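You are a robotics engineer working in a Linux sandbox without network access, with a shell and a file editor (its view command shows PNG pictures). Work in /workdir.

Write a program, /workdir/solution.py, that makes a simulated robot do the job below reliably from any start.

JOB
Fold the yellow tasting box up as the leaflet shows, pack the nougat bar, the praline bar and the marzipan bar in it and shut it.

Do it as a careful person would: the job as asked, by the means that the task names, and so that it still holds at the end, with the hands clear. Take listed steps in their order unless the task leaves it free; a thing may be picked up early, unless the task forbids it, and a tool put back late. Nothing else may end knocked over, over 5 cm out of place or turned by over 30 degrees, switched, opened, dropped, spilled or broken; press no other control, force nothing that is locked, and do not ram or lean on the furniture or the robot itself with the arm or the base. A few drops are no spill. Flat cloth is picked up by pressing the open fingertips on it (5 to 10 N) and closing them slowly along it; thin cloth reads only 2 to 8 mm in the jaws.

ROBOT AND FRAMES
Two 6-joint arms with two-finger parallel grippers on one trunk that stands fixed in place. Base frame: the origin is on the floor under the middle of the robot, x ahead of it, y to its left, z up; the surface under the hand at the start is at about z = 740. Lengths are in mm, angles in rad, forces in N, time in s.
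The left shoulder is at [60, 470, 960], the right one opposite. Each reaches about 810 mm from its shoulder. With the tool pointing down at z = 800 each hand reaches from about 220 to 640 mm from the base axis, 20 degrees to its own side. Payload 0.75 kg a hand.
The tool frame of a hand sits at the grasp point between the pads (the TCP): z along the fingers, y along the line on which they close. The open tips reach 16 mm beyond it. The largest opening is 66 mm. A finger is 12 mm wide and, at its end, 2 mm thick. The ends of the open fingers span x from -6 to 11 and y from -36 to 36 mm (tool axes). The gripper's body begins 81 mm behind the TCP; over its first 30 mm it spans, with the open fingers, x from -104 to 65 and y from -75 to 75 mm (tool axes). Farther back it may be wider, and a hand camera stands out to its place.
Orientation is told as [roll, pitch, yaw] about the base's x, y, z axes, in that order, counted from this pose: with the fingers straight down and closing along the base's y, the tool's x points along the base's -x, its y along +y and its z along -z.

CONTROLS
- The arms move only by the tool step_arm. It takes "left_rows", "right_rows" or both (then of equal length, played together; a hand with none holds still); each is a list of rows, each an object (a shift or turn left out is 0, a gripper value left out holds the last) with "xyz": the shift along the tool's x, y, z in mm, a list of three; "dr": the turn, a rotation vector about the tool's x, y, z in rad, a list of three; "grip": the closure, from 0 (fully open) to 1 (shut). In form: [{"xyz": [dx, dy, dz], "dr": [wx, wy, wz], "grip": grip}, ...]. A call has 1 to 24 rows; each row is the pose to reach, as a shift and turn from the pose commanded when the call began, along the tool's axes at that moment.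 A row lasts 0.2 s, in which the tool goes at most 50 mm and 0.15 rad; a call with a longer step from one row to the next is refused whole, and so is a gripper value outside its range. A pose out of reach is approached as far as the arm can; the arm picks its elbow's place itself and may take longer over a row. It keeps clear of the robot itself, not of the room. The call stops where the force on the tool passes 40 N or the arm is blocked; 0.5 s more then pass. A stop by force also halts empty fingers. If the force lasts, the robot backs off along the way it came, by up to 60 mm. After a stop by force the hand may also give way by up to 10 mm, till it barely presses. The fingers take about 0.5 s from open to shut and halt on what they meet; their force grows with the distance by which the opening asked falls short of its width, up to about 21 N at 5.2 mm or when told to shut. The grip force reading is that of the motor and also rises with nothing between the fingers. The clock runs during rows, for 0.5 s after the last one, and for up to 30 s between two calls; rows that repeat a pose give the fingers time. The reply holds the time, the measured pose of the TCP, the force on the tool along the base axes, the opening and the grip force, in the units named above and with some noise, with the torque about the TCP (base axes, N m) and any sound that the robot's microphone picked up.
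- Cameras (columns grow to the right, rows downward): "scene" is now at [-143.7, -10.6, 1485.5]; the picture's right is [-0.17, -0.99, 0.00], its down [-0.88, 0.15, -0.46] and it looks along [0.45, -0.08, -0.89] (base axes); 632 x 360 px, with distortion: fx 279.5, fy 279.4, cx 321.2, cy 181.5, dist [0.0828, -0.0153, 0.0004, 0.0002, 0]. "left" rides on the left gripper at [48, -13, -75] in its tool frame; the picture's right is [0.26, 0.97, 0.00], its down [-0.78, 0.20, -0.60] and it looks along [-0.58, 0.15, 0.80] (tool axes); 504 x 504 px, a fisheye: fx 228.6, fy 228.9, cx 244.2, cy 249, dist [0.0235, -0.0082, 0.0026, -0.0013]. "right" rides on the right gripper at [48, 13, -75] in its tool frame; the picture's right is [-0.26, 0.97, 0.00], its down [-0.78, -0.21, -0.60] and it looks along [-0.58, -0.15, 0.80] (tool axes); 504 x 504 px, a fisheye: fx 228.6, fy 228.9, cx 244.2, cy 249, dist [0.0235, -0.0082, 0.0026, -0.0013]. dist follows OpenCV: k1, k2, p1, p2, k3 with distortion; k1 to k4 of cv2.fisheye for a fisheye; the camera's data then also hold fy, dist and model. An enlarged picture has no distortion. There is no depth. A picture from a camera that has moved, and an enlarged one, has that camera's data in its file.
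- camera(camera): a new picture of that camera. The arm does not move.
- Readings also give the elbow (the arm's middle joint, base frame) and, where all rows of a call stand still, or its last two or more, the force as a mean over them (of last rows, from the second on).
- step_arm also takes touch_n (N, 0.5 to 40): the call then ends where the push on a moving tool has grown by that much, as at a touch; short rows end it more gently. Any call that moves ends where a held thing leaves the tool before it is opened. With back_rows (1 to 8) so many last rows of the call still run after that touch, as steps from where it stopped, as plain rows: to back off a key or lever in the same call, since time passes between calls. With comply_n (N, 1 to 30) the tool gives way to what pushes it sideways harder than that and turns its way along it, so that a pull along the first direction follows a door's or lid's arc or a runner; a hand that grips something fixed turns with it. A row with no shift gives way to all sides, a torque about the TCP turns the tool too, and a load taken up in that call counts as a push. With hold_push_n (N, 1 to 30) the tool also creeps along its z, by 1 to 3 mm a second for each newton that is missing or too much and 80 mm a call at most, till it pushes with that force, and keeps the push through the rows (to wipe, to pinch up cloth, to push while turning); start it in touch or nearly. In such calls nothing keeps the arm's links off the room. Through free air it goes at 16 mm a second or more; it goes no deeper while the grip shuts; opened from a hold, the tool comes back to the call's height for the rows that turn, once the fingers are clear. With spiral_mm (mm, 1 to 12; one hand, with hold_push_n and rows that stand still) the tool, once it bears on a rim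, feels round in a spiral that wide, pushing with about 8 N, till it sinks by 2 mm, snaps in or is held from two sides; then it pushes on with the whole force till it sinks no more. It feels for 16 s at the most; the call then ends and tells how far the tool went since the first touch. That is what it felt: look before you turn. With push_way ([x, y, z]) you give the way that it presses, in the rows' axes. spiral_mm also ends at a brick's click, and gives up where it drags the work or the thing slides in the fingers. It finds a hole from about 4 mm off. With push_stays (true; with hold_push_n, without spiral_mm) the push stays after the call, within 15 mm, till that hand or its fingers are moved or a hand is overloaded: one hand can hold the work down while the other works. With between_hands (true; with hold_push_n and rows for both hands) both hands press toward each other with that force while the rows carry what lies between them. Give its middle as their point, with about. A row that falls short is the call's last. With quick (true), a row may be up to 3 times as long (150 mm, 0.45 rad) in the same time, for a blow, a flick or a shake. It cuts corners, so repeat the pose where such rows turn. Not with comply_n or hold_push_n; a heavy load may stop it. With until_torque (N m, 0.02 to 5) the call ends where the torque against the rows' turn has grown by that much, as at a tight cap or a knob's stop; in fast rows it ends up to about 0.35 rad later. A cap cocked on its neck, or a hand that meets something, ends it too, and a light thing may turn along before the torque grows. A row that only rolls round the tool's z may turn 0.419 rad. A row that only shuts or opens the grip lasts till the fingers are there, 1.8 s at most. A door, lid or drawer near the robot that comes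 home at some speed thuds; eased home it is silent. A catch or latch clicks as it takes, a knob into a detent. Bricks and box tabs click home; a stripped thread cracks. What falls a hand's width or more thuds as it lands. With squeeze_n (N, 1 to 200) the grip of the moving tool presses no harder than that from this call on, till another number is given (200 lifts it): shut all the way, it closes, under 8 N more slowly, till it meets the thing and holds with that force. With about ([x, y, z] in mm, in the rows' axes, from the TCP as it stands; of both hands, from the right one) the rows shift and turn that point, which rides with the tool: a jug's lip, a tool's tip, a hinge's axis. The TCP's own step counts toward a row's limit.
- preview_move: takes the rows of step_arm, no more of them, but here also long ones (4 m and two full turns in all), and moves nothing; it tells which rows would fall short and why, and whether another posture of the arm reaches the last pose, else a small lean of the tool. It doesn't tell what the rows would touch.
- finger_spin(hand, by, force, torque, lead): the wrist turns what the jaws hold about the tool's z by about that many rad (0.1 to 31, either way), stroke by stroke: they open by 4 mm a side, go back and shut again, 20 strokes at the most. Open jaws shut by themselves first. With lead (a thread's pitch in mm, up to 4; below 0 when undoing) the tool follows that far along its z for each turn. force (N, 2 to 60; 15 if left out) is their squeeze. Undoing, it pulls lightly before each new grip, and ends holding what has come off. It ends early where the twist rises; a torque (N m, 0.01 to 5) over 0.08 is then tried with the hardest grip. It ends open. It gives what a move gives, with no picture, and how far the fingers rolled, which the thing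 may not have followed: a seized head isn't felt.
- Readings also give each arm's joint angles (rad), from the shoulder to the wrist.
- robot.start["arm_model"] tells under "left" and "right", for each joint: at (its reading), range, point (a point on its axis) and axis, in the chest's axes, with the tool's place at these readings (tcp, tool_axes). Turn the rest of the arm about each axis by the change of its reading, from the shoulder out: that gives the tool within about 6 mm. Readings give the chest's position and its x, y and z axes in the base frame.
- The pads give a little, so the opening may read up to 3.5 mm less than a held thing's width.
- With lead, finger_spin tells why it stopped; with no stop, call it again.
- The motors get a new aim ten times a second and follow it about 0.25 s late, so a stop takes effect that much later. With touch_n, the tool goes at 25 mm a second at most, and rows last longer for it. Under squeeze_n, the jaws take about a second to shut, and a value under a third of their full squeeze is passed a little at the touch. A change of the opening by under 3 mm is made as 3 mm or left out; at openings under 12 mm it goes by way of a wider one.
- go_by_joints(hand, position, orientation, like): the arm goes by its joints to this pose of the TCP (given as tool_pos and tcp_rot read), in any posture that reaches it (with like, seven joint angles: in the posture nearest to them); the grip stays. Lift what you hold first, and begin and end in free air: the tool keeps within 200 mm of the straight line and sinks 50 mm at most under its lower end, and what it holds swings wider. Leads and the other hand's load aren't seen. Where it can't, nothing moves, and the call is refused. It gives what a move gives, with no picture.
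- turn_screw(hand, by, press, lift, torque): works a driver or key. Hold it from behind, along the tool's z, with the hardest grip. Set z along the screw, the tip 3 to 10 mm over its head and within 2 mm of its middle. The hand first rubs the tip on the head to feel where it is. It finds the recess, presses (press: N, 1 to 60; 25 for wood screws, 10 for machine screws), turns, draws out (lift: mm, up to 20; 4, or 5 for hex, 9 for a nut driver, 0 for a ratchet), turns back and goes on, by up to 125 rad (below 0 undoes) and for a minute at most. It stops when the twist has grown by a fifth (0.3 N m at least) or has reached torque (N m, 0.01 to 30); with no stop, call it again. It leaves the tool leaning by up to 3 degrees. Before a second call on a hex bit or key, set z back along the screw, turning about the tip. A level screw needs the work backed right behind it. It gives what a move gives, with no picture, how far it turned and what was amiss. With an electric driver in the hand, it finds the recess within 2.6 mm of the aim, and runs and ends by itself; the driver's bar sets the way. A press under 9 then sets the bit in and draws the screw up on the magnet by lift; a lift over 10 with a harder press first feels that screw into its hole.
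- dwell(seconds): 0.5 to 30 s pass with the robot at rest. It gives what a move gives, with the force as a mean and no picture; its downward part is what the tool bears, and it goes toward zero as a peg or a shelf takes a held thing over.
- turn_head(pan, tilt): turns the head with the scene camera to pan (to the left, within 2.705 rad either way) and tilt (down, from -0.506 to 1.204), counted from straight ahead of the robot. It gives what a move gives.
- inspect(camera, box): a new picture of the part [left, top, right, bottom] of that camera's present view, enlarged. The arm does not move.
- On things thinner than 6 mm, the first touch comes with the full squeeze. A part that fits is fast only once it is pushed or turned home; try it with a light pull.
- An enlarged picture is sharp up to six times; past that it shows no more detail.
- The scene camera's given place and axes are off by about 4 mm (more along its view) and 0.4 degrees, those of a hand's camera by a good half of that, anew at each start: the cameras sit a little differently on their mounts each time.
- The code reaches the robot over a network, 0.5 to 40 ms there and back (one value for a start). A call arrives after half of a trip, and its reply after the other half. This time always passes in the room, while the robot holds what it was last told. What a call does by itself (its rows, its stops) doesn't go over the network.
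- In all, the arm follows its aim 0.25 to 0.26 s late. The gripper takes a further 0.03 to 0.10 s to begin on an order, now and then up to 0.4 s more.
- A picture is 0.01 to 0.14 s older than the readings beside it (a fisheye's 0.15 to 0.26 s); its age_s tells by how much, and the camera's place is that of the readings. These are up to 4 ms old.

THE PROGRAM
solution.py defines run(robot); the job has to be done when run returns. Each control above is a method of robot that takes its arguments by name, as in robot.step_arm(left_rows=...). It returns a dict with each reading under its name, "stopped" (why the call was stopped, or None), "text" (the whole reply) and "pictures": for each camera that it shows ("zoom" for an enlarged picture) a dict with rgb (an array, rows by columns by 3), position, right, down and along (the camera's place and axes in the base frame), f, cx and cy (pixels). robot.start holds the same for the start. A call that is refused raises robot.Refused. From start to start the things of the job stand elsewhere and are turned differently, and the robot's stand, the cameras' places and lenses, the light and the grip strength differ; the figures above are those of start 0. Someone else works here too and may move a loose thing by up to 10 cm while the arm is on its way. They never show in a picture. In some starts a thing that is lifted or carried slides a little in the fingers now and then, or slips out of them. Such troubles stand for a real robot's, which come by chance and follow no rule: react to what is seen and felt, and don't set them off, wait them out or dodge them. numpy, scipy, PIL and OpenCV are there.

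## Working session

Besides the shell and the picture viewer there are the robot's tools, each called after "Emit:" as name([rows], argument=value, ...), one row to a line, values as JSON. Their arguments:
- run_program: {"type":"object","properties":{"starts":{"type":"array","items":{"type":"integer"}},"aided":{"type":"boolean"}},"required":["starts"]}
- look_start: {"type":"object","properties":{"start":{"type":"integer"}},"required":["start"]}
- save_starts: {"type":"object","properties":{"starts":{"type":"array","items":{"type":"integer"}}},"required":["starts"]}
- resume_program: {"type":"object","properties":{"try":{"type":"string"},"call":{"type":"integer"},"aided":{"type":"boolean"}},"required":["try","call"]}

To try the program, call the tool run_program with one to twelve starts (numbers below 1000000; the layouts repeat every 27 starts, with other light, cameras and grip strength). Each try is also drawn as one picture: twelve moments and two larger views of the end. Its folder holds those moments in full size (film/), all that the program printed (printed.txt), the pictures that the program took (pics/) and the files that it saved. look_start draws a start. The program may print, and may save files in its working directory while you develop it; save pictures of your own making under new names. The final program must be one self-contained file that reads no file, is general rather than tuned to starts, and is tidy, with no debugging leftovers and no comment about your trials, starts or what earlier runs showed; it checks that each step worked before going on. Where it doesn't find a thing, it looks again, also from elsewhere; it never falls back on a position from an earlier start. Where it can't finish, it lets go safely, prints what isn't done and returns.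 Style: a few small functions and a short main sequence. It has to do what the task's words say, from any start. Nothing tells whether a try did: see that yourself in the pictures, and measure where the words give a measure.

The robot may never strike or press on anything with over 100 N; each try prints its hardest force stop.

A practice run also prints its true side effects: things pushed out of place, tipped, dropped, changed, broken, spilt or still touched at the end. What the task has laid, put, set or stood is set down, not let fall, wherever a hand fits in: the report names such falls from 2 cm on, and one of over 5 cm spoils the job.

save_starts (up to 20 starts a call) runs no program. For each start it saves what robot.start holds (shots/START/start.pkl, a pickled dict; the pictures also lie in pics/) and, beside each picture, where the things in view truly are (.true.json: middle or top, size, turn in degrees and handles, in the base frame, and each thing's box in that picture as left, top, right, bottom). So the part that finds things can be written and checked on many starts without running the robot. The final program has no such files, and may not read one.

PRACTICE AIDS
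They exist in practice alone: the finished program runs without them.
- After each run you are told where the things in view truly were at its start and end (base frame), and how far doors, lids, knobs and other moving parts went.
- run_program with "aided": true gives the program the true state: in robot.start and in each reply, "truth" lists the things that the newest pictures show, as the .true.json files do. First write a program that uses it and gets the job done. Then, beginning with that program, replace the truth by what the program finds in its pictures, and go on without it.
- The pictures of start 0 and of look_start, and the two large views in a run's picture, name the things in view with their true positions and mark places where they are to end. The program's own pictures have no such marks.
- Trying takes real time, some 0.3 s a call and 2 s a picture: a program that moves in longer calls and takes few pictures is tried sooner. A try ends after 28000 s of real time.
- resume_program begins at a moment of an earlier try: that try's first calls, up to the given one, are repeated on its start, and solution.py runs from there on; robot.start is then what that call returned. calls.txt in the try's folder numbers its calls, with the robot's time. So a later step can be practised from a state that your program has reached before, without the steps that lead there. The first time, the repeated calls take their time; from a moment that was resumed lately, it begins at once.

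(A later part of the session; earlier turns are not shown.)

```bash
cd /workdir && cat src/a_head.py src/b_arm.py
```

```text
"""Fold the tasting box, pack the three bars and shut it, with two soft-jointed arms."""
import re
from types import SimpleNamespace

import cv2
import numpy as np
from scipy.spatial.transform import Rotation

# Lengths are in mm. Poses are 4 x 4 matrices. A hand's frame has the tool's axes and its
# origin between the fingertips.
X, Y, Z = np.eye(3)
TABLE = 740.0
TIP = np.array([3.3, 0.0, 15.2])  # from the TCP


class Trouble(Exception):
    """A step did not work and cannot be put right."""


# ---------------------------------------------------------------- geometry

def unit(v):
    return np.asarray(v, float) / np.linalg.norm(v)


def shift(*v):
    m = np.eye(4)
    m[:3, 3] = np.ravel(v)
    return m


def turn(vector, about=(0, 0, 0)):
    """The turn by a rotation vector about a point."""
    m = np.eye(4)
    m[:3, :3] = cv2.Rodrigues(np.asarray(vector, float))[0]
    m[:3, 3] = about - m[:3, :3] @ about
    return m


def spin(axis, degrees, about=(0, 0, 0)):
    return turn(unit(axis) * np.radians(degrees), about)


def inv(m):
    return np.linalg.inv(m)


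def rotvec(m):
    return Rotation.from_matrix(m[:3, :3]).as_rotvec()


def apply(m, points):
    return np.asarray(points, float) @ m[:3, :3].T + m[:3, 3]


def between(a, b, t):
    m = turn(rotvec(b @ inv(a)) * t) @ a
    m[:3, 3] = a[:3, 3] + t * (b[:3, 3] - a[:3, 3])
    return m


def hand_pose(point, along, across, part=(0, 0, 0)):
    """The hand pose with its fingers along `along`, its y near `across` and `part` at `point`."""
    z = unit(along)
    x = unit(np.cross(across, z))
    m = shift(point)
    m[:3, :3] = np.column_stack([x, np.cross(z, x), z])
    return m @ shift(-np.asarray(part, float))


def lean(tilt, heading):
    """Straight down, leant by `tilt` degrees toward `heading` degrees."""
    t, h = np.radians([tilt, heading])
    return np.array([np.sin(t) * np.cos(h), np.sin(t) * np.sin(h), -np.cos(t)])



# ---------------------------------------------------------------- arms

LOW = np.array([-3.0, -1.75, 0.30, -2.95, 0.12, -2.95])
HIGH = np.array([3.0, 1.17, 3.05, 2.95, 2.10, 2.95])
BODY = np.array([(20, 75, -90), (20, -75, -90), (-20, 75, -90), (-20, -75, -90), (62, 0, -90), (-107, 25, -97),
                 (-107, -25, -97)])  # the outermost corners of a gripper's body
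STIFFNESS = np.array([43, 265, 227, 10, 37, 10]) * 1e3  # N mm a radian
# How far the command leads each joint against its friction, going forward and going back.
LEAD_FORWARD = np.array([3, 10, 11, 4, 4, 5]) * 1e-3
LEAD_BACK = np.array([-3, -32, -9, -4, -6, -5]) * 1e-3


def links(side, q):
    """The frames of the six joints and of the hand; side is 1 on the right, -1 on the left."""
    steps = (shift(60, -470 * side, 960) @ turn(Z * side * q[0]), turn(Y * q[1]),
             shift(60, 0, 300) @ turn(Y * q[2]), shift(0, 0, 300) @ turn(Z * side * q[3]),
             turn(Y * q[4]), turn(Z * side * q[5]), shift(200 * Z + TIP))
    frames = [steps[0]]
    for step in steps[1:]:
        frames.append(frames[-1] @ step)
    return frames


def joint_axes(side, q):
    """The direction of each joint's axis and a point on it."""
    frames = links(side, q)[:6]
    return (np.array([m[:3, :3] @ a for m, a in zip(frames, (Z * side, Y, Y, Z * side, Y, Z * side))]),
            np.array([m[:3, 3] for m in frames]))


def jacobian(side, q, point):
    axes, pivots = joint_axes(side, q)
    return np.cross(axes, point - pivots).T


def solve(side, pose):
    """The joint angles for a hand pose, with the elbow up and the wrist bent forward."""
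    w = apply(pose, -200 * Z - TIP) - [60, -470 * side, 960]
    upper, crook = np.hypot(60, 300), np.arctan2(60, 300)
    d = min(np.linalg.norm(w), upper + 299.9)
    waist = np.arctan2(w[1], w[0])
    shoulder = (np.arctan2(np.hypot(w[0], w[1]), w[2]) - crook
                - np.arccos((upper ** 2 + d ** 2 - 300 ** 2) / (2 * upper * d)))
    elbow = np.pi + crook - np.arccos((upper ** 2 + 300 ** 2 - d ** 2) / (600 * upper))
    m = inv(turn(Z * waist) @ turn(Y * (shoulder + elbow))) @ pose
    return np.array([side * waist, shoulder, elbow, side * np.arctan2(m[1, 2], m[0, 2]),
                     np.arccos(np.clip(m[2, 2], -1, 1)), side * np.arctan2(m[2, 1], -m[2, 0])])


def leeway(q):
    """How far the joints are from the nearest of their limits."""
    return min((q - LOW).min(), (HIGH - q).min())


def headroom(pose):
    """How far the gripper's body is above the table."""
    return apply(pose, BODY)[:, 2].min() - TABLE


def short_steps(rows):
    """The hands' commands row by row after the first, with rows put in where a step is too long."""
    result = []
    for old, new in zip(rows, rows[1:]):
        pairs = [(a, b, gap) for (a, _), (b, gap) in zip(old, new)]
        count = 1 + int(max(max(np.linalg.norm(b[:3, 3] - a[:3, 3]) / 46, np.linalg.norm(rotvec(b @ inv(a))) / 0.145)
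                            for a, b, _ in pairs))
        result += [[(between(a, b, (i + 1) / count), gap) for a, b, gap in pairs] for i in range(count)]
    return result


class Arm:
    """One arm. Goals are true hand poses; `error` is the joints' true angle less their reading.

    A path is a list of (joint goal, strain, opening); the strain is the extra command that makes
    the soft joints push with a force.
    """

    def __init__(self, rig, name):
        self.rig, self.name, self.side = rig, name, 1 if name == "right" else -1
        self.error, self.opening = np.zeros(6), self.gap()
        self.take_readings()

    def take_readings(self):
        """At the start and after a stop the robot's command is the pose that it reads."""
        self.command, self.goal = self.read_pose(), self.read_joints()
        self.lead, self.strain = np.zeros(6), np.zeros(6)

    def read_pose(self):
        reply = self.rig.reply
        m = shift(reply[self.name + "_tool_pos"])
        m[:3, :3] = Rotation.from_euler("xyz", reply[self.name + "_tcp_rot"]).as_matrix() * [-1, 1, -1]
        return m @ shift(TIP)

    def read_joints(self):
        return solve(self.side, self.read_pose())

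    def pose(self):
        """Where the hand is."""
        return links(self.side, self.read_joints() + self.error)[-1]

    def aim(self):
        """Where the hand was last sent."""
        return links(self.side, self.goal + self.error)[-1]

    def gap(self):
        return self.rig.reply[self.name + "_finger_gap"]

    def line(self, poses, speed=80, forces=(0, 0, 0), part=(0, 0, 0), gaps=None):
        """The path along straight lines through the poses, `part` pushing with a force at each."""
        path, a, start, opening = [], self.aim(), self.strain, self.opening
        gaps = np.broadcast_to(opening if gaps is None else gaps, len(poses))
        for b, force, gap in zip(poses, np.broadcast_to(forces, (len(poses), 3)), gaps):
            end = force @ jacobian(self.side, solve(self.side, b), apply(b, part)) / STIFFNESS
            length = np.linalg.norm(b[:3, 3] - a[:3, 3]) + 250 * np.abs(end - start).max()
            count = int(max(length / (0.2 * speed), np.linalg.norm(rotvec(b @ inv(a))) / min(0.13, speed / 600))) + 1
            for t in np.arange(1, count + 1) / count:
                path.append((solve(self.side, between(a, b, t)) - self.error, start + t * (end - start),
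                             opening + t * (gap - opening)))
            a, start, opening = b, end, gap
        return path

    def swing(self, pose, gap=None):
        """The path on which the fingertips go straight to the pose and the wrist's joints turn evenly."""
        first, last = self.goal + self.error, solve(self.side, pose)
        a, b = self.aim()[:3, 3], pose[:3, 3]
        count = int(max(np.linalg.norm(b - a) / 40, np.abs(last - first)[3:].max() / 0.13)) + 1
        joints = np.linspace(first, last, count + 1)
        for q, point in zip(joints[:-1], np.linspace(a, b, count + 1)):
            for _ in range(4):
                tip = links(self.side, q)[-1][:3, 3]
                j = jacobian(self.side, q, tip)[:, :3]
                q[:3] += np.linalg.solve(j.T @ j + 400 * np.eye(3), j.T @ (point - tip))
        return [(q - self.error, np.zeros(6), self.opening if gap is None else gap) for q in joints[1:]]

    def commands(self, path):
        """The poses and openings to command for a path, each joint led by its friction."""
        if (min(leeway(row[0]) for row in path) < min(0, leeway(self.goal) - 0.01)
                or min(headroom(links(self.side, row[0] + self.error)[-1]) for row in path) < 5):
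            raise Trouble(f"the {self.name} hand cannot reach there")
        track = []
        for q, strain, self.opening in path:
            step = q + strain - self.goal - self.strain
            share = np.clip(np.abs(step) / 0.002, 0, 1)
            self.lead += share * (np.where(step > 0, LEAD_FORWARD, LEAD_BACK) - self.lead)
            self.goal, self.strain = q, strain
            track.append((links(self.side, q + strain + self.lead)[-1], self.opening))
        return track

    def move(self, *poses, speed=80, forces=(0, 0, 0), part=(0, 0, 0), gaps=None, **options):
        return self.rig.play({self: self.line(poses, speed, forces, part, gaps)}, **options)

    def settle(self):
        """Makes up for what the free hand still lacks of its goal."""
        for _ in range(3):
            if np.linalg.norm(self.aim()[:3, 3] - self.pose()[:3, 3]) < 2:
                break
            self.lead += np.clip(self.goal - self.read_joints(), -0.02, 0.02)
            self.jaws(self.opening, rows=1)

    def nudge(self, *v, **options):
        return self.move(shift(*v) @ self.aim(), **options)

    def travel(self, pose, gap=None, **options):
        return self.rig.play({self: self.swing(pose, gap)}, **options)

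    def jaws(self, gap, rows=3, **options):
        return self.rig.play({self: [(self.goal, self.strain, gap)] * rows}, **options)


class Rig:
    """The robot with its latest readings."""

    def __init__(self, robot):
        self.robot, self.reply = robot, robot.start
        self.left, self.right = Arm(self, "left"), Arm(self, "right")

    def call(self, control, **arguments):
        reply = getattr(self.robot, control)(**arguments)
        if "left_tool_pos" in reply:
            self.reply = reply
        return reply

    def send(self, arms, steps, options):
        rows = {}
        for arm, track in zip(arms, zip(*steps)):
            moves = [(shift(TIP) @ inv(arm.command) @ m @ shift(-TIP), gap) for m, gap in track]
            rows[arm.name + "_rows"] = [dict(xyz=m[:3, 3].tolist(), dr=rotvec(m).tolist(),
                                             grip=float(np.clip(1 - gap / 66, 0, 1))) for m, gap in moves]
            arm.command = track[-1][0]
        return self.call("step_arm", **rows, **options)

    def play(self, paths, rest=0, **options):
        """Runs paths, one for each arm given, side by side, and rests for so many rows."""
        count = max(len(path) for path in paths.values()) + rest
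        steps = list(zip(*[arm.commands(path + path[-1:] * (count - len(path))) for arm, path in paths.items()]))
        while steps:
            steps = short_steps([[(arm.command, 0) for arm in paths]] + steps)
            reply = self.send(paths, steps[:24], options)
            slipped = re.search(r"row (\d+).*left the tool", reply["stopped"] or "")
            short = max(map(float, re.findall(r"short by ([\d.]+) mm", reply["text"])), default=0)
            if slipped:
                for arm in paths:
                    arm.command = arm.read_pose()
            elif reply["stopped"] or short > 3:
                for arm in paths:
                    arm.take_readings()
                raise Trouble(f"a move fell short: {reply['stopped'] or 'out of reach'}")
            steps = steps[max(int(slipped[1]) - 1, 1) if slipped else 24:]
        return reply
```

```bash
cd /workdir && cat src/c_see.py src/d_box.py dev.py
```

```text
# ---------------------------------------------------------------- pictures

def camera_pose(picture):
    m = shift(picture["position"])
    m[:3, :3] = np.column_stack([picture["right"], picture["down"], picture["along"]])
    u, _, v = np.linalg.svd(m[:3, :3])
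    m[:3, :3] = u @ v
    return m


def project(picture, points):
    """The pixels of points given in the camera's frame."""
    r = np.hypot(points[..., 0], points[..., 1]) + 1e-9
    k = picture.get("dist", [0, 0, 0, 0])
    if picture.get("model") == "fisheye":
        t = np.arctan2(r, points[..., 2])
        t = t * (1 + k[0] * t ** 2 + k[1] * t ** 4 + k[2] * t ** 6 + k[3] * t ** 8)
    else:
        t = r / np.maximum(points[..., 2], 1e-3)
        t = t * (1 + k[0] * t ** 2 + k[1] * t ** 4)
    return np.stack([picture["cx"] + picture["f"] * t / r * points[..., 0],
                     picture["cy"] + picture.get("fy", picture["f"]) * t / r * points[..., 1]], -1)


def sample(image, pixels):
    pixels = pixels.astype(np.float32)
    return cv2.remap(image, pixels[..., 0], pixels[..., 1], cv2.INTER_LINEAR)


def peaks(strength, offsets, width):
    """For each row, the offset and height of the best peak, near ones being preferred."""
    k = np.argmax(strength * np.exp(-(offsets / width) ** 2 / 2), 1).clip(1, len(offsets) - 2)
    a, b, c = (strength[np.arange(len(k)), k + i] for i in (-1, 0, 1))
    return offsets[k] + (offsets[1] - offsets[0]) / 2 * np.clip((a - c) / (a - 2 * b + c - 1e-6), -1, 1), b


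def robust_step(jacobian, misses, weights, scale, prior, drift):
    """Least squares that discount outliers; `prior` holds the step to -`drift`."""
    step = np.zeros(jacobian.shape[1])
    for widen in (3, 2, 1, 1, 1):
        w = weights / (1 + ((misses - jacobian @ step) / (widen * scale)) ** 2) ** 2
        information = jacobian.T @ (jacobian * w[:, None])
        step = np.linalg.solve(information + prior, jacobian.T @ (w * misses) - prior @ drift)
    return step, w, information


FINGER = [4.7, 0.02, 1.635, 0.422, 0.084]


def finger_outline(gap):
    """Points along the fingertips' outline as the hand's camera sees it, their directions and insides."""
    w, inner, outer, flare, toe = FINGER
    edges = (((w, inner, 0), (-w, inner, 0), 0.15), ((w, outer, 0), (w + 9.7, outer + 30 * flare, -30), 0.08),
             ((-w, inner, 0), (-w - 9.7, inner + 30 * toe, -30), 0.08))
    points, tangents, insides = [], [], []
    for side in (1, -1):
        for a, b, margin in edges:
            a, b, c = ((np.array(p) + [0, gap / 2, 0]) * [1, side, 1] for p in (a, b, (0, 3, -10)))
            for t in np.linspace(margin, 1 - margin, 12):
                points.append(a + t * (b - a))
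                tangents.append(unit(b - a))
                insides.append(c)
    return np.array(points), np.array(tangents), np.array(insides)


def outward(picture, points, tangents, insides):
    """The pixels of edge points and the unit normals that point away from their insides."""
    pixels = project(picture, points)
    d = project(picture, points + 0.1 * tangents) - pixels
    normals = d[:, ::-1] * [1, -1] / (np.linalg.norm(d, axis=1, keepdims=True) + 1e-9)
    return pixels, normals * np.sign(((pixels - project(picture, insides)) * normals).sum(1, keepdims=True))


def find_mount(picture, mount, gap):
    """The camera's place on its hand, corrected by where it sees the open fingertips."""
    light = cv2.GaussianBlur(np.log(picture["rgb"].mean(2, dtype=np.float32) + 20), (0, 0), 0.7)
    points, tangents, insides = finger_outline(gap)
    for reach in (25, 20, 12, 6, 3, 2, 2):
        view = inv(mount)
        pixels, normals = outward(picture, apply(view, points), tangents @ view[:3, :3].T, apply(view, insides))
        offsets = np.arange(-reach - 0.5, reach + 0.6, 0.5)
        profile = sample(light, pixels[:, None] + offsets[:, None] * normals[:, None])
        misses, height = peaks(profile[:, 2:] - profile[:, :-2], offsets[1:-1], reach)
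        jacobian = np.stack([((project(picture, apply(view, points - 0.1 * e)) - pixels) * normals).sum(1) * 10
                             for e in np.eye(3)], 1)
        step, w, _ = robust_step(jacobian, misses, 1.0 * (height > 0.08), max(reach / 4, 0.6), np.eye(3) * 0.01, np.zeros(3))
        mount = shift(step) @ mount
    return mount, w.mean()



# ---------------------------------------------------------------- the box

# The box's frame lies on the table under the middle of the base, x to its right side and y to
# its lid. Each panel has its parent and its outline in the flat blank, counter-clockwise; the
# outline's last two corners are the ends of its crease.
CARD = 3.0
PANELS = {
    "base": (None, [(-81.5, -61.5), (81.5, -61.5), (81.5, 61.5), (-81.5, 61.5)]),
    "front wall": ("base", [(-82.5, -98.5), (82.5, -98.5), (82.5, -61.5), (-82.5, -61.5)]),
    "wall top": ("front wall", [(-78.5, -104.8), (78.5, -104.8), (78.5, -98.5), (-78.5, -98.5)]),
    "inner wall": ("wall top", [(-75.5, -139.5), (-62.5, -139.5), (-61, -142.5), (-28.5, -142.5), (-27, -139.5),
                                (27, -139.5), (28.5, -142.5), (61, -142.5), (62.5, -139.5), (75.5, -139.5),
                                (78.5, -104.8), (-78.5, -104.8)]),
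    "back wall": ("base", [(82.5, 99.7), (-82.5, 99.7), (-82.5, 61.5), (82.5, 61.5)]),
    "lid": ("back wall", [(77.5, 211.6), (-77.5, 211.6), (-77.5, 99.7), (77.5, 99.7)]),
    "lid flap": ("lid", [(60.5, 242), (-60.5, 242), (-72.5, 211.6), (72.5, 211.6)]),
    "right side": ("base", [(118.3, -58.3), (118.3, 59.3), (81.5, 59.3), (81.5, -58.3)]),
    "right front ear": ("right side", [(84, -104.8), (106, -104.8), (116, -85), (116, -58.3), (84, -58.3)]),
    "right back ear": ("right side", [(116, 84), (106.5, 103.5), (84, 103.5), (84, 59.3), (116, 59.3)]),
    "right lid wing": ("lid", [(84, 108.3), (89.5, 111.5), (97.5, 121), (105.8, 137.5), (105.8, 195), (76, 206.5), (76, 105.5)]),
}
PANELS.update({name.replace("right", "left"): (parent.replace("right", "left"),
                                               [(-x, y) for x, y in outline[-3::-1] + outline[:-3:-1]])
               for name, (parent, outline) in PANELS.items() if "right" in name})
NAMES = list(PANELS)
SLOTS = [[(x, -56.5), (x, -52), (x + 36.5, -52), (x + 36.5, -56.5)] for x in (-63, 26.5)]


def crease(name):
    """The middle of a panel's crease in the flat blank, and the axis about which it folds up."""
    a, b = (np.array([x, y, CARD / 2]) for x, y in PANELS[name][1][-2:])
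    return (a + b) / 2, unit(b - a)


def lineage(name):
    return [name] + lineage(PANELS[name][0]) if name else []


def edge_marks():
    """Points along all outlines: their places, directions, panels, and the crease each lies on, if any."""
    marks = []
    for name, outline in [(name, outline) for name, (_, outline) in PANELS.items()] + [("base", s) for s in SLOTS]:
        corners = np.column_stack([outline, np.full(len(outline), CARD / 2)])
        joined = [n for n in NAMES[1:] if name in (n, PANELS[n][0])]
        for a, b in zip(corners, np.roll(corners, -1, 0)):
            count = int(np.linalg.norm(b - a) / 4)
            for t in (np.arange(count) + 0.5) / max(count, 1):
                p = a + t * (b - a)
                on = [n for n in joined if np.linalg.norm(np.cross(p - crease(n)[0], crease(n)[1])) < 2
                      and abs(unit(b - a) @ crease(n)[1]) > 0.99
                      and np.linalg.norm(p - crease(n)[0]) < np.linalg.norm(crease(n)[0][:2] - PANELS[n][1][-1]) + 2]
                marks.append((p, unit(b - a), NAMES.index(name), NAMES.index(on[0]) if on else 0))
    return [np.array(column) for column in zip(*marks)]


MARKS = edge_marks()
MOVES = np.array([[n in lineage(name) for n in NAMES[1:]] for name in NAMES])


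class Box:
    """The box's pose and the angle of each crease in degrees, as far as they are known."""

    def __init__(self, pose):
        self.pose, self.angles = pose, dict.fromkeys(NAMES, 0.0)
        self.lid_down = False  # pressed on its lid, the box lifts its tray

    def frames(self):
        """For each panel, what takes its points from the flat blank to the robot's frame."""
        point, axis = crease("back wall")
        frames = {"base": self.pose @ spin(axis, -self.angles["back wall"] * self.lid_down, point)}
        for name in NAMES[1:]:
            point, axis = crease(name)
            frames[name] = frames[PANELS[name][0]] @ spin(axis, self.angles[name], point)
        return frames

    def visible_edges(self, eye):
        """The outline points of the faces turned to the eye: places, directions, insides, panels."""
        flat, directions, panels, creases = MARKS
        frames = np.array(list(self.frames().values()))
        turns = frames[panels, :3, :3]
        points = np.einsum("nij,nj->ni", turns, flat) + frames[panels, :3, 3]
        facing = ((eye - points) * turns[:, :, 2]).sum(1) / np.linalg.norm(eye - points, axis=1)
        points = points + np.sign(facing)[:, None] * turns[:, :, 2] * CARD / 2
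        folded = np.array(list(self.angles.values()))[creases] > 50
        seen = (np.abs(facing) > 0.12) & ((creases == 0) | (folded & (facing < 0)))
        for i, (frame, (_, outline)) in enumerate(zip(frames, PANELS.values())):
            p, e = apply(inv(frame), points) - Z * CARD / 2, apply(inv(frame), eye) - Z * CARD / 2
            t = p[:, 2] / (p[:, 2] - e[2] + 1e-9)
            hit = p[:, :2] + t[:, None] * (e[:2] - p[:, :2])
            hull = cv2.convexHull(np.float32(outline))[:, 0]
            sides = np.roll(hull, -1, 0) - hull
            inside = ((hit[:, None, 1] - hull[:, 1]) * sides[:, 0] - (hit[:, None, 0] - hull[:, 0]) * sides[:, 1]
                      > -np.linalg.norm(sides, axis=1)).all(1)
            seen &= ~(inside & (t > 0) & (t < 1) & (panels != i))
        tangents = np.einsum("nij,nj->ni", turns, directions)
        return points[seen], tangents[seen], (points + np.cross(turns[:, :, 2], tangents))[seen], panels[seen]


class View:
    """A picture made ready for finding the edges of yellow card."""

    def __init__(self, picture, pose):
        rgb = cv2.GaussianBlur(picture["rgb"].astype(np.float32), (0, 0), 0.7)
        self.picture, self.pose = picture, pose
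        self.yellow = np.clip(np.log((np.minimum(rgb[..., 0], rgb[..., 1]) + 12) / (rgb[..., 2] + 12)), 0, 1.1)
        self.light = rgb.max(2)

    def match(self, box, reach):
        """For each outline point in view, how far outside of it the card ends in the picture."""
        points, tangents, insides, panels = box.visible_edges(self.pose[:3, 3])
        view = inv(self.pose)
        local = apply(view, points)
        pixels, normals = outward(self.picture, local, tangents @ view[:3, :3].T, apply(view, insides))
        height, width = self.light.shape
        shown = (np.abs(pixels - [width / 2, height / 2]) < [width / 2 - 4, height / 2 - 4]).all(1) & (local[:, 2] > 15)
        if not shown.any():
            raise Trouble("the box is not in view")
        points, local, pixels, normals, panels = (a[shown] for a in (points, local, pixels, normals, panels))
        offsets = np.arange(-reach - 4, reach + 4.1, 0.5)
        line = pixels[:, None] + offsets[:, None] * normals[:, None]
        yellow, light = sample(self.yellow, line), sample(self.light, line)
        hidden = (light[:, 16:] < 0.45 * light[:, :-16]) & (light[:, 16:] < 75) & (yellow[:, 16:] < 0.25)
        drop = (yellow[:, 7:-9] - yellow[:, 9:-7]) * (yellow[:, 4:-12] > 0.55) * ~hidden
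        misses, strength = peaks(drop, offsets[8:-8], reach)
        slopes = np.stack([((project(self.picture, local + 0.1 * e) - pixels) * normals).sum(1) * 10
                           for e in view[:3, :3].T], 1)
        return SimpleNamespace(points=points, panels=panels, pixels=pixels, slopes=slopes, misses=misses,
                               found=strength > 0.08, covered=(yellow.max(1) < 0.3) & (light.max(1) < 75))


def fit_box(view, box, arm=None, slip=4.0, bend=3.0, reaches=(20, 12, 8, 5, 3, 3)):
    """Refines the box's pose and angles, and the errors of the arm that bears the camera.

    `slip` tells in mm how far the box may have slid, `bend` in degrees how far a crease may be off.
    """
    spread = np.r_[slip, slip, np.radians(slip / 3), np.radians(np.broadcast_to(bend, len(NAMES) - 1)), [0.015] * 6]
    prior, total = np.diag(4 / spread ** 2), np.zeros(len(spread))
    for reach in reaches:
        m, frames = view.match(box, reach), box.frames()
        axes = [Z] + [frames[n][:3, :3] @ crease(n)[1] for n in NAMES[1:]]
        pivots = [box.pose[:3, 3]] + [apply(frames[n], crease(n)[0]) for n in NAMES[1:]]
        joints, points = joint_axes(arm.side, arm.read_joints() + arm.error) if arm else np.zeros((2, 6, 3))
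        turns = (np.cross(np.r_[axes, -joints], m.points[:, None] - np.r_[pivots, points]) * m.slopes[:, None]).sum(2)
        turns[:, 1:-6] *= MOVES[m.panels] - box.lid_down * MOVES[NAMES.index("back wall")] * 1
        step, _, information = robust_step(np.c_[m.slopes[:, :2], turns], m.misses, 1.0 * m.found,
                                           max(reach / 3, 0.8), prior * max(1, reach / 4) ** 2, total)
        total += step
        box.pose = shift(*step[:2], 0) @ turn(Z * step[2], box.pose[:3, 3]) @ box.pose
        for name, change in zip(NAMES[1:], np.degrees(step[3:-6])):
            box.angles[name] += change
        if arm:
            arm.error = arm.error + step[-6:]
            view.pose = arm.pose() @ arm.mount
    m = view.match(box, 3)
    m.good = m.found & (np.abs(m.misses) < 1.5)
    m.doubt = np.sqrt(np.diag(np.linalg.inv(information + prior)))
    return m

# ---------------------------------------------------------------- DEV ONLY
import pickle, copy, time, traceback
np.set_printoptions(precision=1,suppress=True,linewidth=200)
_L=open('log.txt','w'); _S={}; _N=[0]; _T0=time.time()
def log(*a): _L.write(f'#{_N[0]} '+' '.join(str(x) for x in a)+'\n'); _L.flush()
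_call=Rig.call
def _c(self,control,**k):
    r=_call(self,control,**k); _N[0]+=1
    if 'truth' in r and r.get('pictures'): self.truth=r['truth']
    for l in r['text'].split('\n'):
        if any(w in l for w in('sound','heard','short','click','clear')): log('TXT',l)
    _keep(self)
    return r
Rig.call=_c
def _keep(rig):
    st={k:v for k,v in rig.__dict__.items() if k not in('robot','left','right','reply','truth','view')}
    if isinstance(st.get('box'),Box): st['box']=dict(st['box'].__dict__)
    _S[_N[0]]=copy.deepcopy((st,[{k:v for k,v in a.__dict__.items() if k!='rig'} for a in(rig.left,rig.right)],{k:v for k,v in rig.reply.items() if k not in('pictures','truth')}))
def mark(rig,tag=''):
    _keep(rig); log('MARK',tag,'t',rig.reply['time_s'],'real',int(time.time()-_T0))
def resume(robot,run,n):
    import glob
    st,arms,reply=pickle.load(open(glob.glob(f'/workdir/runs/{run}*/state.pkl')[0],'rb'))[n]
    rig=Rig.__new__(Rig); rig.__dict__.update(st); rig.robot=robot; rig.reply=reply; _N[0]=n
    if isinstance(st.get('box'),dict): rig.box=Box.__new__(Box); rig.box.lid_down=False; rig.box.__dict__.update(st['box'])
    for nm,d in zip(('left','right'),arms):
        a=Arm.__new__(Arm); a.__dict__.update(d); a.rig=rig; setattr(rig,nm,a); a.__dict__.setdefault('strain',np.zeros(6)); a.__dict__.setdefault('opening',a.gap())
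    return rig
def truth(rig,tag=''):
    T=getattr(rig,'truth',None) or rig.robot.start.get('truth')
    if T is None: return
    if isinstance(T,dict): T=T['things']
    o=[];A={}
    for t in T:
        n=t['name'].replace('yellow tasting box','').strip()
        if n=='': o.append(f"{t['centre'][0]:.0f},{t['centre'][1]:.0f},{t['yaw']:.0f}"+(f" tilt {t['tilt']}" if t['tilt'] else '')); A['box']=t
        elif 'now' in t:
            A[n]=t['now']
            if abs(t['now'])>1.5: o.append(f"{short(n)}={t['now']:.0f}")
    log('  TRUE',tag,' '.join(o)); return A
def show(arm,B,tag='',part=(0,0,0)):
    log(tag,arm.name,'at',apply(inv(B)@arm.pose(),part),'aim',apply(inv(B)@arm.aim(),part),'gap',arm.gap())
def zoom(rig,p,w=70):
    if not hasattr(rig,'P'): rig.P={k:v for k,v in rig.call('camera',camera='scene')['pictures']['scene'].items() if k!='rgb'}
    P=rig.P; d=np.array(p)-P['position']; z=d@P['along']
    u,v=P['cx']+P['f']*(d@P['right'])/z, P['cy']+P['f']*(d@P['down'])/z
    return rig.call('inspect',camera='scene',box=[u-w,v-w*.57,u+w,v+w*.57])['pictures']['zoom']
def run(robot):
    try: experiment(robot)
    except Exception: log('EXC',[(f.name,f.lineno) for f in traceback.extract_tb(__import__('sys').exc_info()[2])][1:],repr(__import__('sys').exc_info()[1])[:300])
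    pickle.dump(_S,open('state.pkl','wb'))

def short(n): return {'right side':'RS','left side':'LS','lid':'lid','lid flap':'flap'}.get(n) or ''.join(w[0] for w in n.split()).upper()
def state(box): return f"{box.pose[0,3]:.0f},{box.pose[1,3]:.0f},{np.degrees(np.arctan2(box.pose[1,0],box.pose[0,0])):.0f} "+' '.join(f'{short(k)}={v:.0f}' for k,v in box.angles.items() if abs(v)>3)
def overlay(view,m):
    im=view.picture['rgb'].copy()
    for p,g in zip(m.pixels,m.good): cv2.circle(im,tuple(int(round(v)) for v in p),1,(0,0,255) if g else (255,0,0),-1)
    cv2.imwrite(f'v{_N[0]:03d}.jpg',im[:,:,::-1])
def adopt(rig):
    A=truth(rig)
    for k,v in A.items():
        if k in rig.box.angles: rig.box.angles[k]=v
```

```bash
cd /workdir && cat x.py e.py
```

```text
def look(arm,slip=6,bend=3,cheat=True):
    rig=arm.rig; P=rig.call('camera',camera=arm.name)['pictures'][arm.name]
    if cheat: adopt(rig)
    a=arm.pose(); v=View(P,a@arm.mount); m=fit_box(v,rig.box,arm,slip,bend,(30,20,12,8,5,3,3)); overlay(v,m)
    log('look',arm.name,m.good.sum(),'/',len(m.good),state(rig.box),'hand moved',arm.pose()[:3,3]-a[:3,3]); return m
def see(rig,tag='',w=60,up=20):
    P=zoom(rig,apply(rig.box.pose,[0,20+up,20]),w); return truth(rig,tag)
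def hold(arm,x,y,tilt=22,force=10,heading=None,z=2,across=-X):
    rig=arm.rig; s=arm.side
    H=lambda z:rig.box.pose@hand_pose([x,y,z],lean(tilt,90+90*s if heading is None else heading),across)
    arm.travel(H(65),gap=0,rest=1); look(arm); arm.move(H(12),H(z),speed=80); arm.move(H(z),forces=[0,0,-force]); show(arm,rig.box.pose,'hold')
def rise(arm,z=75,gap=None):
    a=arm.aim(); arm.move(a,shift(0,0,max(0,TABLE+z-a[2,3]))@a,speed=120,gaps=gap)
def fold_side(arm):
    rig=arm.rig; s=arm.side; F=[0,-33.5*s,0]; name=arm.name+' side'
    H=lambda x,z:rig.box.pose@hand_pose([s*x,0,z],lean(50,90+90*s),-X,F)
    arm.travel(H(135,50),gap=66); arm.move(H(130,12),rest=1); look(arm)
    arm.move(H(128,1),H(110,1),forces=[0,0,-1],part=F,speed=50); show(arm,rig.box.pose,'under',F)
    an=np.radians([20,45,70,95,120,140]); R=rig.box.pose[:3,:3]
    arm.move(*[H(81.5+27*np.cos(a)+1.5*np.sin(a),1.5+27*np.sin(a)-1.5*np.cos(a)) for a in an],forces=[R@[-s*np.sin(a),0,np.cos(a)]*f for a,f in zip(an,(1,1.5,2,2,2.5,3))],part=F,rest=10)
    rig.call('dwell',seconds=15); show(arm,rig.box.pose,'over',F); see(rig,'over')
    arm.move(H(72,32),H(92,45),H(110,60)); see(rig,'free'); rig.box.angles[name]=82

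def best(arm,options):
    return max(options,key=lambda poses:min(leeway(solve(arm.side,p)) for p in poses))
def fold_ear(arm,end,top=162,r=33,deep=99):
    rig=arm.rig; s=arm.side; side=arm.name+' side'; name=f"{arm.name} {'front' if end<0 else 'back'} ear"; point,axis=crease(name); a0=rig.box.angles[name]
    def H(a,flip,x=deep): return rig.box.frames()[side]@spin(axis,a,point)@hand_pose([s*x,end*(59+r-.21*(x-deep)),1.5],[-s,.21*end,0],flip*Z)
    flip=max((1,-1),key=lambda f:min(leeway(solve(s,H(a,f)))-9*(abs(solve(s,H(a,f))[5]-solve(s,H(a+20,f))[5])>1) for a in range(0,150,20)))
    arm.travel(H(a0,flip,140),gap=30,rest=1); look(arm); a0=rig.box.angles[name]
    arm.move(H(a0,flip)); arm.jaws(0); show(arm,rig.box.frames()[name],'gripped'); rig.box.angles[side]=84
    arm.move(*[H(a,flip) for a in np.linspace(a0,top,9)[1:]],speed=100,rest=10)
    arm.move(*[H(a,flip) for a in np.linspace(top,88,5)[1:]],speed=100); arm.jaws(20); arm.move(H(88,flip,150)); rig.box.angles[name]=85; rig.box.angles[side]=82

def pry_front(arm,top=50,N=3):
    rig=arm.rig; F=[0,33.5*arm.side,0]; R=rig.box.pose[:3,:3]
    H=lambda y,z:rig.box.pose@hand_pose([10,y,z],lean(20,90),-Y*arm.side,F)
    arm.travel(H(-150,60),gap=66); arm.move(H(-150,15),rest=1); look(arm)
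    arm.move(H(-146,1)); arm.move(H(-145,0),H(-139.5,0),H(-139.5,0),forces=[[0,0,-1.5],[0,0,-1.5],R@[0,N,-1]],part=F,speed=40); show(arm,rig.box.pose,'on edge',F)
    for a0,a1 in ((0,top/2),):
        an=np.radians(np.linspace(a0,a1,4)[1:])
        arm.move(*[H(-61.5-77*np.cos(a),1+77*np.sin(a)) for a in an],forces=[R@[0,N*np.cos(a)+.7*np.sin(a),-N*np.sin(a)+.7*np.cos(a)] for a in an],part=F,speed=60); show(arm,rig.box.pose,'lifted',F); see(rig)
    arm.move(H(-150,50),H(-165,30)); see(rig,'free')

def drag(arm,dx,dy):
    arm.move(shift(dx,dy,0)@arm.aim(),forces=[3*np.sign(dx),0,-12],speed=40); arm.move(arm.aim(),forces=[0,0,-18]); arm.rig.box.pose=shift(dx,dy,0)@arm.rig.box.pose
def preview(arm,poses,gap=None):
    ms=[shift(TIP)@inv(arm.command)@m@shift(-TIP) for m in poses]
    r=arm.rig.call('preview_move',**{arm.name+'_rows':[dict(xyz=m[:3,3].tolist(),dr=rotvec(m).tolist()) for m in ms]})
    return r['text']
def raise_front(arm,tilt=33,x=15):
    rig=arm.rig; F=[0,33.5*arm.side,0]; R=rig.box.pose[:3,:3]
    H=lambda y,z:rig.box.pose@hand_pose([x,y,z],lean(tilt,90),-Y*arm.side,F)
    arm.travel(H(-148,40),gap=66); arm.move(H(-146,12),rest=1); look(arm)
    arm.move(H(-140,2),H(-125,1),H(-102,1),forces=[[0,0,0],[0,0,-1],R@[0,1.5,-1]],part=F,speed=50); show(arm,rig.box.pose,'under',F); see(rig)
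    for an,rs,fs in (((10,20,35),(37,33,29),(2,2,2)),((55,75,97),(27,27,27),(2,2,2.5))):
        an=np.radians(an)
        arm.move(*[H(-61.5-r*np.cos(a)-1.5*np.sin(a),1.5+r*np.sin(a)-1.5*np.cos(a)) for a,r in zip(an,rs)],forces=[R@[0,np.sin(a)+.5*np.cos(a),np.cos(a)]*f for a,f in zip(an,fs)],part=F,speed=50,rest=3); show(arm,rig.box.pose,'up',F); see(rig)
    arm.move(H(-80,25),H(-125,20)); see(rig,'free')
def jaw_pose(rig,x,a,b,side):
    a,b=np.array(a,float),np.array(b,float); d=a-b; c=(a+b)/2
    return rig.box.pose@hand_pose([x,*c],lean(np.degrees(np.arctan2(d[1],d[0])),90),-Y*side),np.linalg.norm(d)
def roll_front(arm,x=35):
    rig=arm.rig; R=rig.box.pose[:3,:3]
    J=lambda a,b:jaw_pose(rig,x,a,b,arm.side)
    H=lambda y,z:rig.box.pose@hand_pose([x,y,z],lean(30,90),-Y*arm.side)
    rise(arm,85); arm.travel(H(-118,90),gap=0); arm.move(H(-118,56),rest=1); look(arm)
    for steps in ([((-75,58),(-100,31),(0,.5,0)),((-41,58),(-65,30),(0,1.5,0))],[((-33,45),(-65,27),(0,1,-1)),((-34,31),(-65,24),(0,.5,-2))],[((-42,20),(-64,20),(0,0,-2))]):
        P=[J(a,b) for a,b,f in steps]
        arm.move(*[p for p,g in P],gaps=[g for p,g in P],forces=[R@f for a,b,f in steps],speed=50); show(arm,rig.box.pose,'roll'); see(rig)
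    p,g=J((-53.5,18),(-63,18)); arm.move(p,p,gaps=[10,0],rest=3); show(arm,rig.box.pose,'pinch'); see(rig)
    arm.jaws(30); see(rig,'open'); rise(arm,90); arm.nudge(0,-90,0); see(rig,'free')
TRIM=np.array([0.06,0.025,0.02,0.1,0.04,0.05])
def track(arm,poses,gaps,speed=50,each=None):
    trim=np.zeros(6)
    for i,(p,g) in enumerate(zip(poses,gaps)):
        arm.strain=arm.strain-trim; path=arm.line([p],speed,gaps=g); arm.strain=arm.strain+trim
        arm.rig.play({arm:[(q,s+trim,o) for q,s,o in path]})
        if each: each(i)
        new=np.clip(trim+0.7*(arm.goal-arm.read_joints()),-TRIM,TRIM); arm.strain=arm.strain-trim+new; trim=new
def roll_front(arm,x=35):
    rig=arm.rig; R=rig.box.pose[:3,:3]
    H=lambda y,z,g:rig.box.pose@hand_pose([x,y,z],-Z,-Y*arm.side,[0,-g/2*arm.side,0])
    rise(arm,90); arm.travel(H(-125,95,36),gap=36); arm.move(H(-125,52,36),rest=1); look(arm)
    W=[(-105,57,36),(-90,66,36),(-72,70,36),(-56,69,36),(-47,63,36),(-41,55,36),(-37.5,46,36),(-37,37,35),(-38,30,32),(-40,24,28),(-44,19,22),(-49,17,15),(-53,17,10),(-58,17,0)]
    def each(i):
        show(arm,rig.box.pose,'A',[0,-arm.gap()/2*arm.side,0])
        if i>1: see(rig)
    track(arm,[H(*w) for w in W],[w[2] for w in W],each=each)
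    arm.move(arm.aim(),gaps=30,rest=2); see(rig,'open'); rise(arm,90); arm.nudge(0,-90,0); see(rig,'free')
def fold_wing(arm,y=165,r=22,top=160,wait=8):
    rig=arm.rig; s=arm.side; F=[0,-33.5*s,0]; name=arm.name+' lid wing'; R=rig.box.pose[:3,:3]
    H=lambda x,z:rig.box.pose@hand_pose([s*x,y,z],lean(50,90+90*s),-X,F)
    an=np.radians([20,45,70,95,120,140,top])
    arm.move(*[H(76+r*np.cos(a)+1.5*np.sin(a),1.5+r*np.sin(a)-1.5*np.cos(a)) for a in an],forces=[R@[-s*np.sin(a),0,np.cos(a)]*f for a,f in zip(an,(1,1.5,2,2,2.5,3,3))],part=F)
    rig.call('dwell',seconds=wait); show(arm,rig.box.pose,'over',F); see(rig,'over',up=60)
    arm.move(H(66,28),H(85,42),H(110,60)); see(rig,'free',up=60); rig.box.angles[name]=88
def under(arm,y,x):
    rig=arm.rig; s=arm.side; F=[0,-33.5*s,0]
    H=lambda x,z:rig.box.pose@hand_pose([s*x,y,z],lean(50,90+90*s),-X,F)
    arm.travel(H(140,50),gap=66); arm.move(H(135,12),rest=1); look(arm)
    arm.move(H(128,1),H(x,1),forces=[0,0,-1],part=F,speed=50); show(arm,rig.box.pose,'under',F)
    return H
def back_off(arm,d=70,gap=None): arm.move(arm.aim(),shift(0,0,10)@arm.aim()@shift(0,0,-d),speed=120,gaps=gap)
def follow(arm,name,grip,angles,speed=100,rest=0,pull=0):
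    box=arm.rig.box; old={k:box.angles[k] for k in angles}; poses=[]; fs=[]
    n=int(max(abs(angles[k]-old[k]) for k in angles)/15)+1
    for t in np.arange(1,n+1)/n:
        box.angles.update({k:old[k]+t*(angles[k]-old[k]) for k in angles}); poses.append(box.frames()[name]@grip); fs.append(box.frames()['lid'][:3,1]*pull)
    arm.move(*poses,speed=speed,rest=rest,forces=fs)
def seel(rig,tag=''):
    zoom(rig,apply(rig.box.pose,[0,90,80]),75); return truth(rig,tag)
def squeeze_flap(arm):
    rig=arm.rig; s=arm.side; Lf=rig.box.frames()['lid']
    def H(a,roll,r=20,x=50,wide=0):
        a,p=np.radians([a,roll]); u=np.array([0,np.sin(p),np.cos(p)]); v=np.array([0,-np.cos(p),np.sin(p)])
        Bc=np.array([s*x,211.6+r*np.cos(a)+1.5*np.sin(a),1.5+r*np.sin(a)-1.5*np.cos(a)])-9.3*v; g=(Bc[2]+14*np.sin(p))/np.cos(p)
        return Lf@hand_pose(Bc-u*g/2,-s*X,-s*u),g+wide
    p,g=H(65,30,x=130,wide=20); arm.move(p,gaps=g,rest=1); look(arm,8,6); Lf=rig.box.frames()['lid']; a0=rig.box.angles['lid flap']
    for steps in ([H(a0-12,30,wide=16)],[H(a0,30),H(110,30)],[H(140,20,22)],[H(165,10,25)]):
        arm.move(*[p for p,g in steps],gaps=[g for p,g in steps],speed=60,rest=2); show(arm,Lf,'sq'); seel(rig)
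    rig.call('dwell',seconds=5); p,g=H(100,15,wide=16); arm.move(p,gaps=g); arm.move(H(100,15,x=140,wide=16)[0]); seel(rig,'free')

def bend_wing(arm,top=110):
    rig=arm.rig; s=arm.side; box=rig.box; name=arm.name+' lid wing'
    grip=hand_pose([s*95,178,1.5],[-s,-.7,0],s*Z)
    arm.travel(box.frames()[name]@shift(0,0,25)@grip@shift(0,0,-70),gap=44,rest=1); look(arm,8,6)
    arm.move(box.frames()[name]@grip@shift(0,0,-45),box.frames()[name]@grip); arm.jaws(0); show(arm,box.frames()[name],'pinch'); seel(rig,'pinched')
    follow(arm,name,grip,{name:top},rest=10); seel(rig,'twisted')
    follow(arm,name,grip,{name:60}); arm.jaws(25); arm.move(arm.aim()@shift(0,0,-45)); seel(rig,'free')
def squeeze_wing(arm,top=155):
    rig=arm.rig; s=arm.side; box=rig.box; name=arm.name+' lid wing'
    def H(x,g,z=0): return box.frames()['lid']@hand_pose([s*x,165,g/2+z],[-s,-.3,0],s*Z)
    arm.travel(H(150,30,15),gap=30,rest=1); look(arm,8,6)
    for steps in ([(115,30,-10),(90,28,-8)],[(76,24,-1)],[(62,21,0)],[(50,17,0),(42,13,0)]):
        arm.move(*[H(*p) for p in steps],gaps=[p[1] for p in steps],speed=60,rest=2); show(arm,box.frames()['lid'],'sq'); seel(rig)
    rig.call('dwell',seconds=5); arm.move(H(60,26,-2),H(130,30,-4),gaps=[26,30]); seel(rig,'free')
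def grab_side(arm,y=0,tilt=25):
    rig=arm.rig; s=arm.side; grip=hand_pose([s*81.5,y,7],lean(tilt,90),-X)
    arm.travel(rig.box.pose@grip@shift(0,0,-70),gap=36,rest=1); look(arm)
    arm.move(rig.box.pose@grip,speed=60); arm.jaws(0); show(arm,rig.box.pose,'side'); return grip

def hold2(arm,x=0,y=8,force=18):
    rig=arm.rig; s=arm.side
    H=lambda z:rig.box.pose@hand_pose([x,y,z],lean(35,90+12*s),np.cross(Z,lean(35,90+12*s)))
    arm.travel(H(80),gap=64); arm.move(H(30),H(2),speed=60); arm.move(H(2),forces=[0,0,-force],rest=1); show(arm,rig.box.pose,'hold'); look(arm,12,8)

def squeeze_flap(arm):
    rig=arm.rig; s=arm.side
    def H(y,z,roll,x=48):
        p=np.radians(roll); return rig.box.frames()['lid']@hand_pose([s*x,y,z],-s*X,-s*np.array([0,np.sin(p),np.cos(p)]))
    arm.move(H(230,25,30,130),gaps=40,rest=1); look(arm,8,6); arm.move(H(230,2,30,120),H(228,2,30)); D=-rig.box.frames()['lid'][:3,1]
    for steps in ([(207,4,30,26,3)],[(195,5,20,22,5)],[(182,7,8,20,5)],[(180,3,5,12,2)],[(180,3,5,0,1)]):
        arm.move(*[H(*p[:3]) for p in steps],gaps=[p[3] for p in steps],forces=[D*p[4] for p in steps],speed=60,rest=2); show(arm,rig.box.frames()['lid'],'sq'); seel(rig)
    rig.call('dwell',seconds=3); arm.move(H(195,8,10),gaps=36); arm.move(H(205,8,10,130)); seel(rig,'free')
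def squeeze_wings(rig):
    box=rig.box; arms=(rig.left,rig.right)
    def H(arm,x,g,z=0): return box.frames()['lid']@hand_pose([arm.side*x,165,g/2+z],[-arm.side,-.3,0],arm.side*Z)
    for arm in arms: arm.travel(H(arm,150,30,35),gap=30,rest=1); look(arm,8,6); arm.frame=box.frames()['lid']; arm.move(H(arm,130,30,-6))
    def H(arm,x,g,z=0): return arm.frame@hand_pose([arm.side*x,165,g/2+z],[-arm.side,-.3,0],arm.side*Z)
    def both(steps,**k): rig.play({a:a.line([H(a,*p[:3]) for p in steps],60,gaps=[p[1] for p in steps],forces=[-a.side*a.frame[:3,0]*p[3] for p in steps]) for a in arms},**k)
    for steps in ([(90,28,-5,0)],[(76,24,-1,2)],[(62,21,0,4)],[(48,19,0,5)],[(42,13,0,2)]):
        both(steps,rest=2); [show(a,a.frame,'sq') for a in arms]; seel(rig)
    rig.call('dwell',seconds=4); both([(60,26,-2,0),(130,30,-4,0)]); seel(rig,'free')

def finger(arm,name,tilt=50,along=0):
    """pose maker: lower finger at distance d from the crease, height z"""
    c,axis=crease(name); o=np.cross(Z,axis); box=arm.rig.box; t=np.radians(tilt)
    def H(d,z,f): return box.pose@hand_pose(c*[1,1,0]+along*axis+d*o+z*Z,-np.sin(t)*o-np.cos(t)*Z,f*o,[0,33.5*f,0])
    f=max((1,-1),key=lambda f:leeway(solve(arm.side,H(20,20,f)))-.2*abs(solve(arm.side,H(20,20,f))[5]))
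    return (lambda d,z:H(d,z,f)),[0,33.5*f,0],o
def get_under(arm,name,d,along=0,start=55):
    H,F,o=finger(arm,name,along=along)
    arm.travel(H(start,50),gap=66); arm.move(H(start-3,12),rest=1); look(arm)
    arm.move(H(start-5,3),H(d,3),speed=50); arm.settle(); arm.move(H(d,1),forces=[0,0,-1],part=F); show(arm,arm.rig.box.pose,'under',F)
def sweep(arm,name,r,top,along=0,wait=6):
    rig=arm.rig; H,F,o=finger(arm,name,along=along); look(arm,10); R=rig.box.pose[:3,:3]
    show(arm,rig.box.pose,'start',F); an=np.radians(np.linspace(35,top,7))
    arm.move(*[H(r*np.cos(a)+1.5*np.sin(a),1.5+r*np.sin(a)-1.5*np.cos(a)) for a in an],forces=[R@(-o*np.sin(a)+Z*np.cos(a))*(1+a) for a in an],part=F)
    rig.call('dwell',seconds=wait); show(arm,rig.box.pose,'over',F); seel(rig,'over')
    arm.move(H(-10,28),H(10,42),H(40,60)); seel(rig,'free')
def experiment(robot):
    rig=resume(robot,'048',271); L,R=rig.left,rig.right; box=rig.box
    H,F,o=finger(L,'left lid wing'); L.move(H(12,3)); L.settle(); L.move(H(12,1),forces=[0,0,-1],part=F); show(L,box.pose,'under',F)
    back_off(R); hold(R,35,156,35,14); box.lid_down=True; seel(rig,'held'); sweep(L,'left lid wing',20,158); mark(rig)
    back_off(R); box.lid_down=False; get_under(R,'right lid wing',12); hold(L,-30,156,35,14); box.lid_down=True; sweep(R,'right lid wing',20,158)
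    back_off(L); box.lid_down=False; seel(rig,'released'); mark(rig)
    L.travel(box.pose@hand_pose([-260,100,120],lean(35,0),-X)); G=hand_pose([0,-58,17],-Z,-Y)
    R.travel(box.pose@shift(0,0,70)@G,gap=36,rest=1); look(R); R.move(box.pose@G); R.jaws(0,squeeze_n=8); R.jaws(0)
    B0=box.pose; B1=shift(400,-90,TABLE); R.move(*[between(B0,B1,t)@shift(0,0,1)@G for t in(.25,.5,.75,1)],speed=70); box.pose=B1; R.jaws(30,squeeze_n=200); rise(R,90); seel(rig,'turned'); mark(rig)
    get_under(L,'lid flap',12); hold(R,0,172,35,14,heading=90,across=-Y); box.lid_down=True; sweep(L,'lid flap',20,165); back_off(R); box.lid_down=False; seel(rig,'released'); mark(rig)
```

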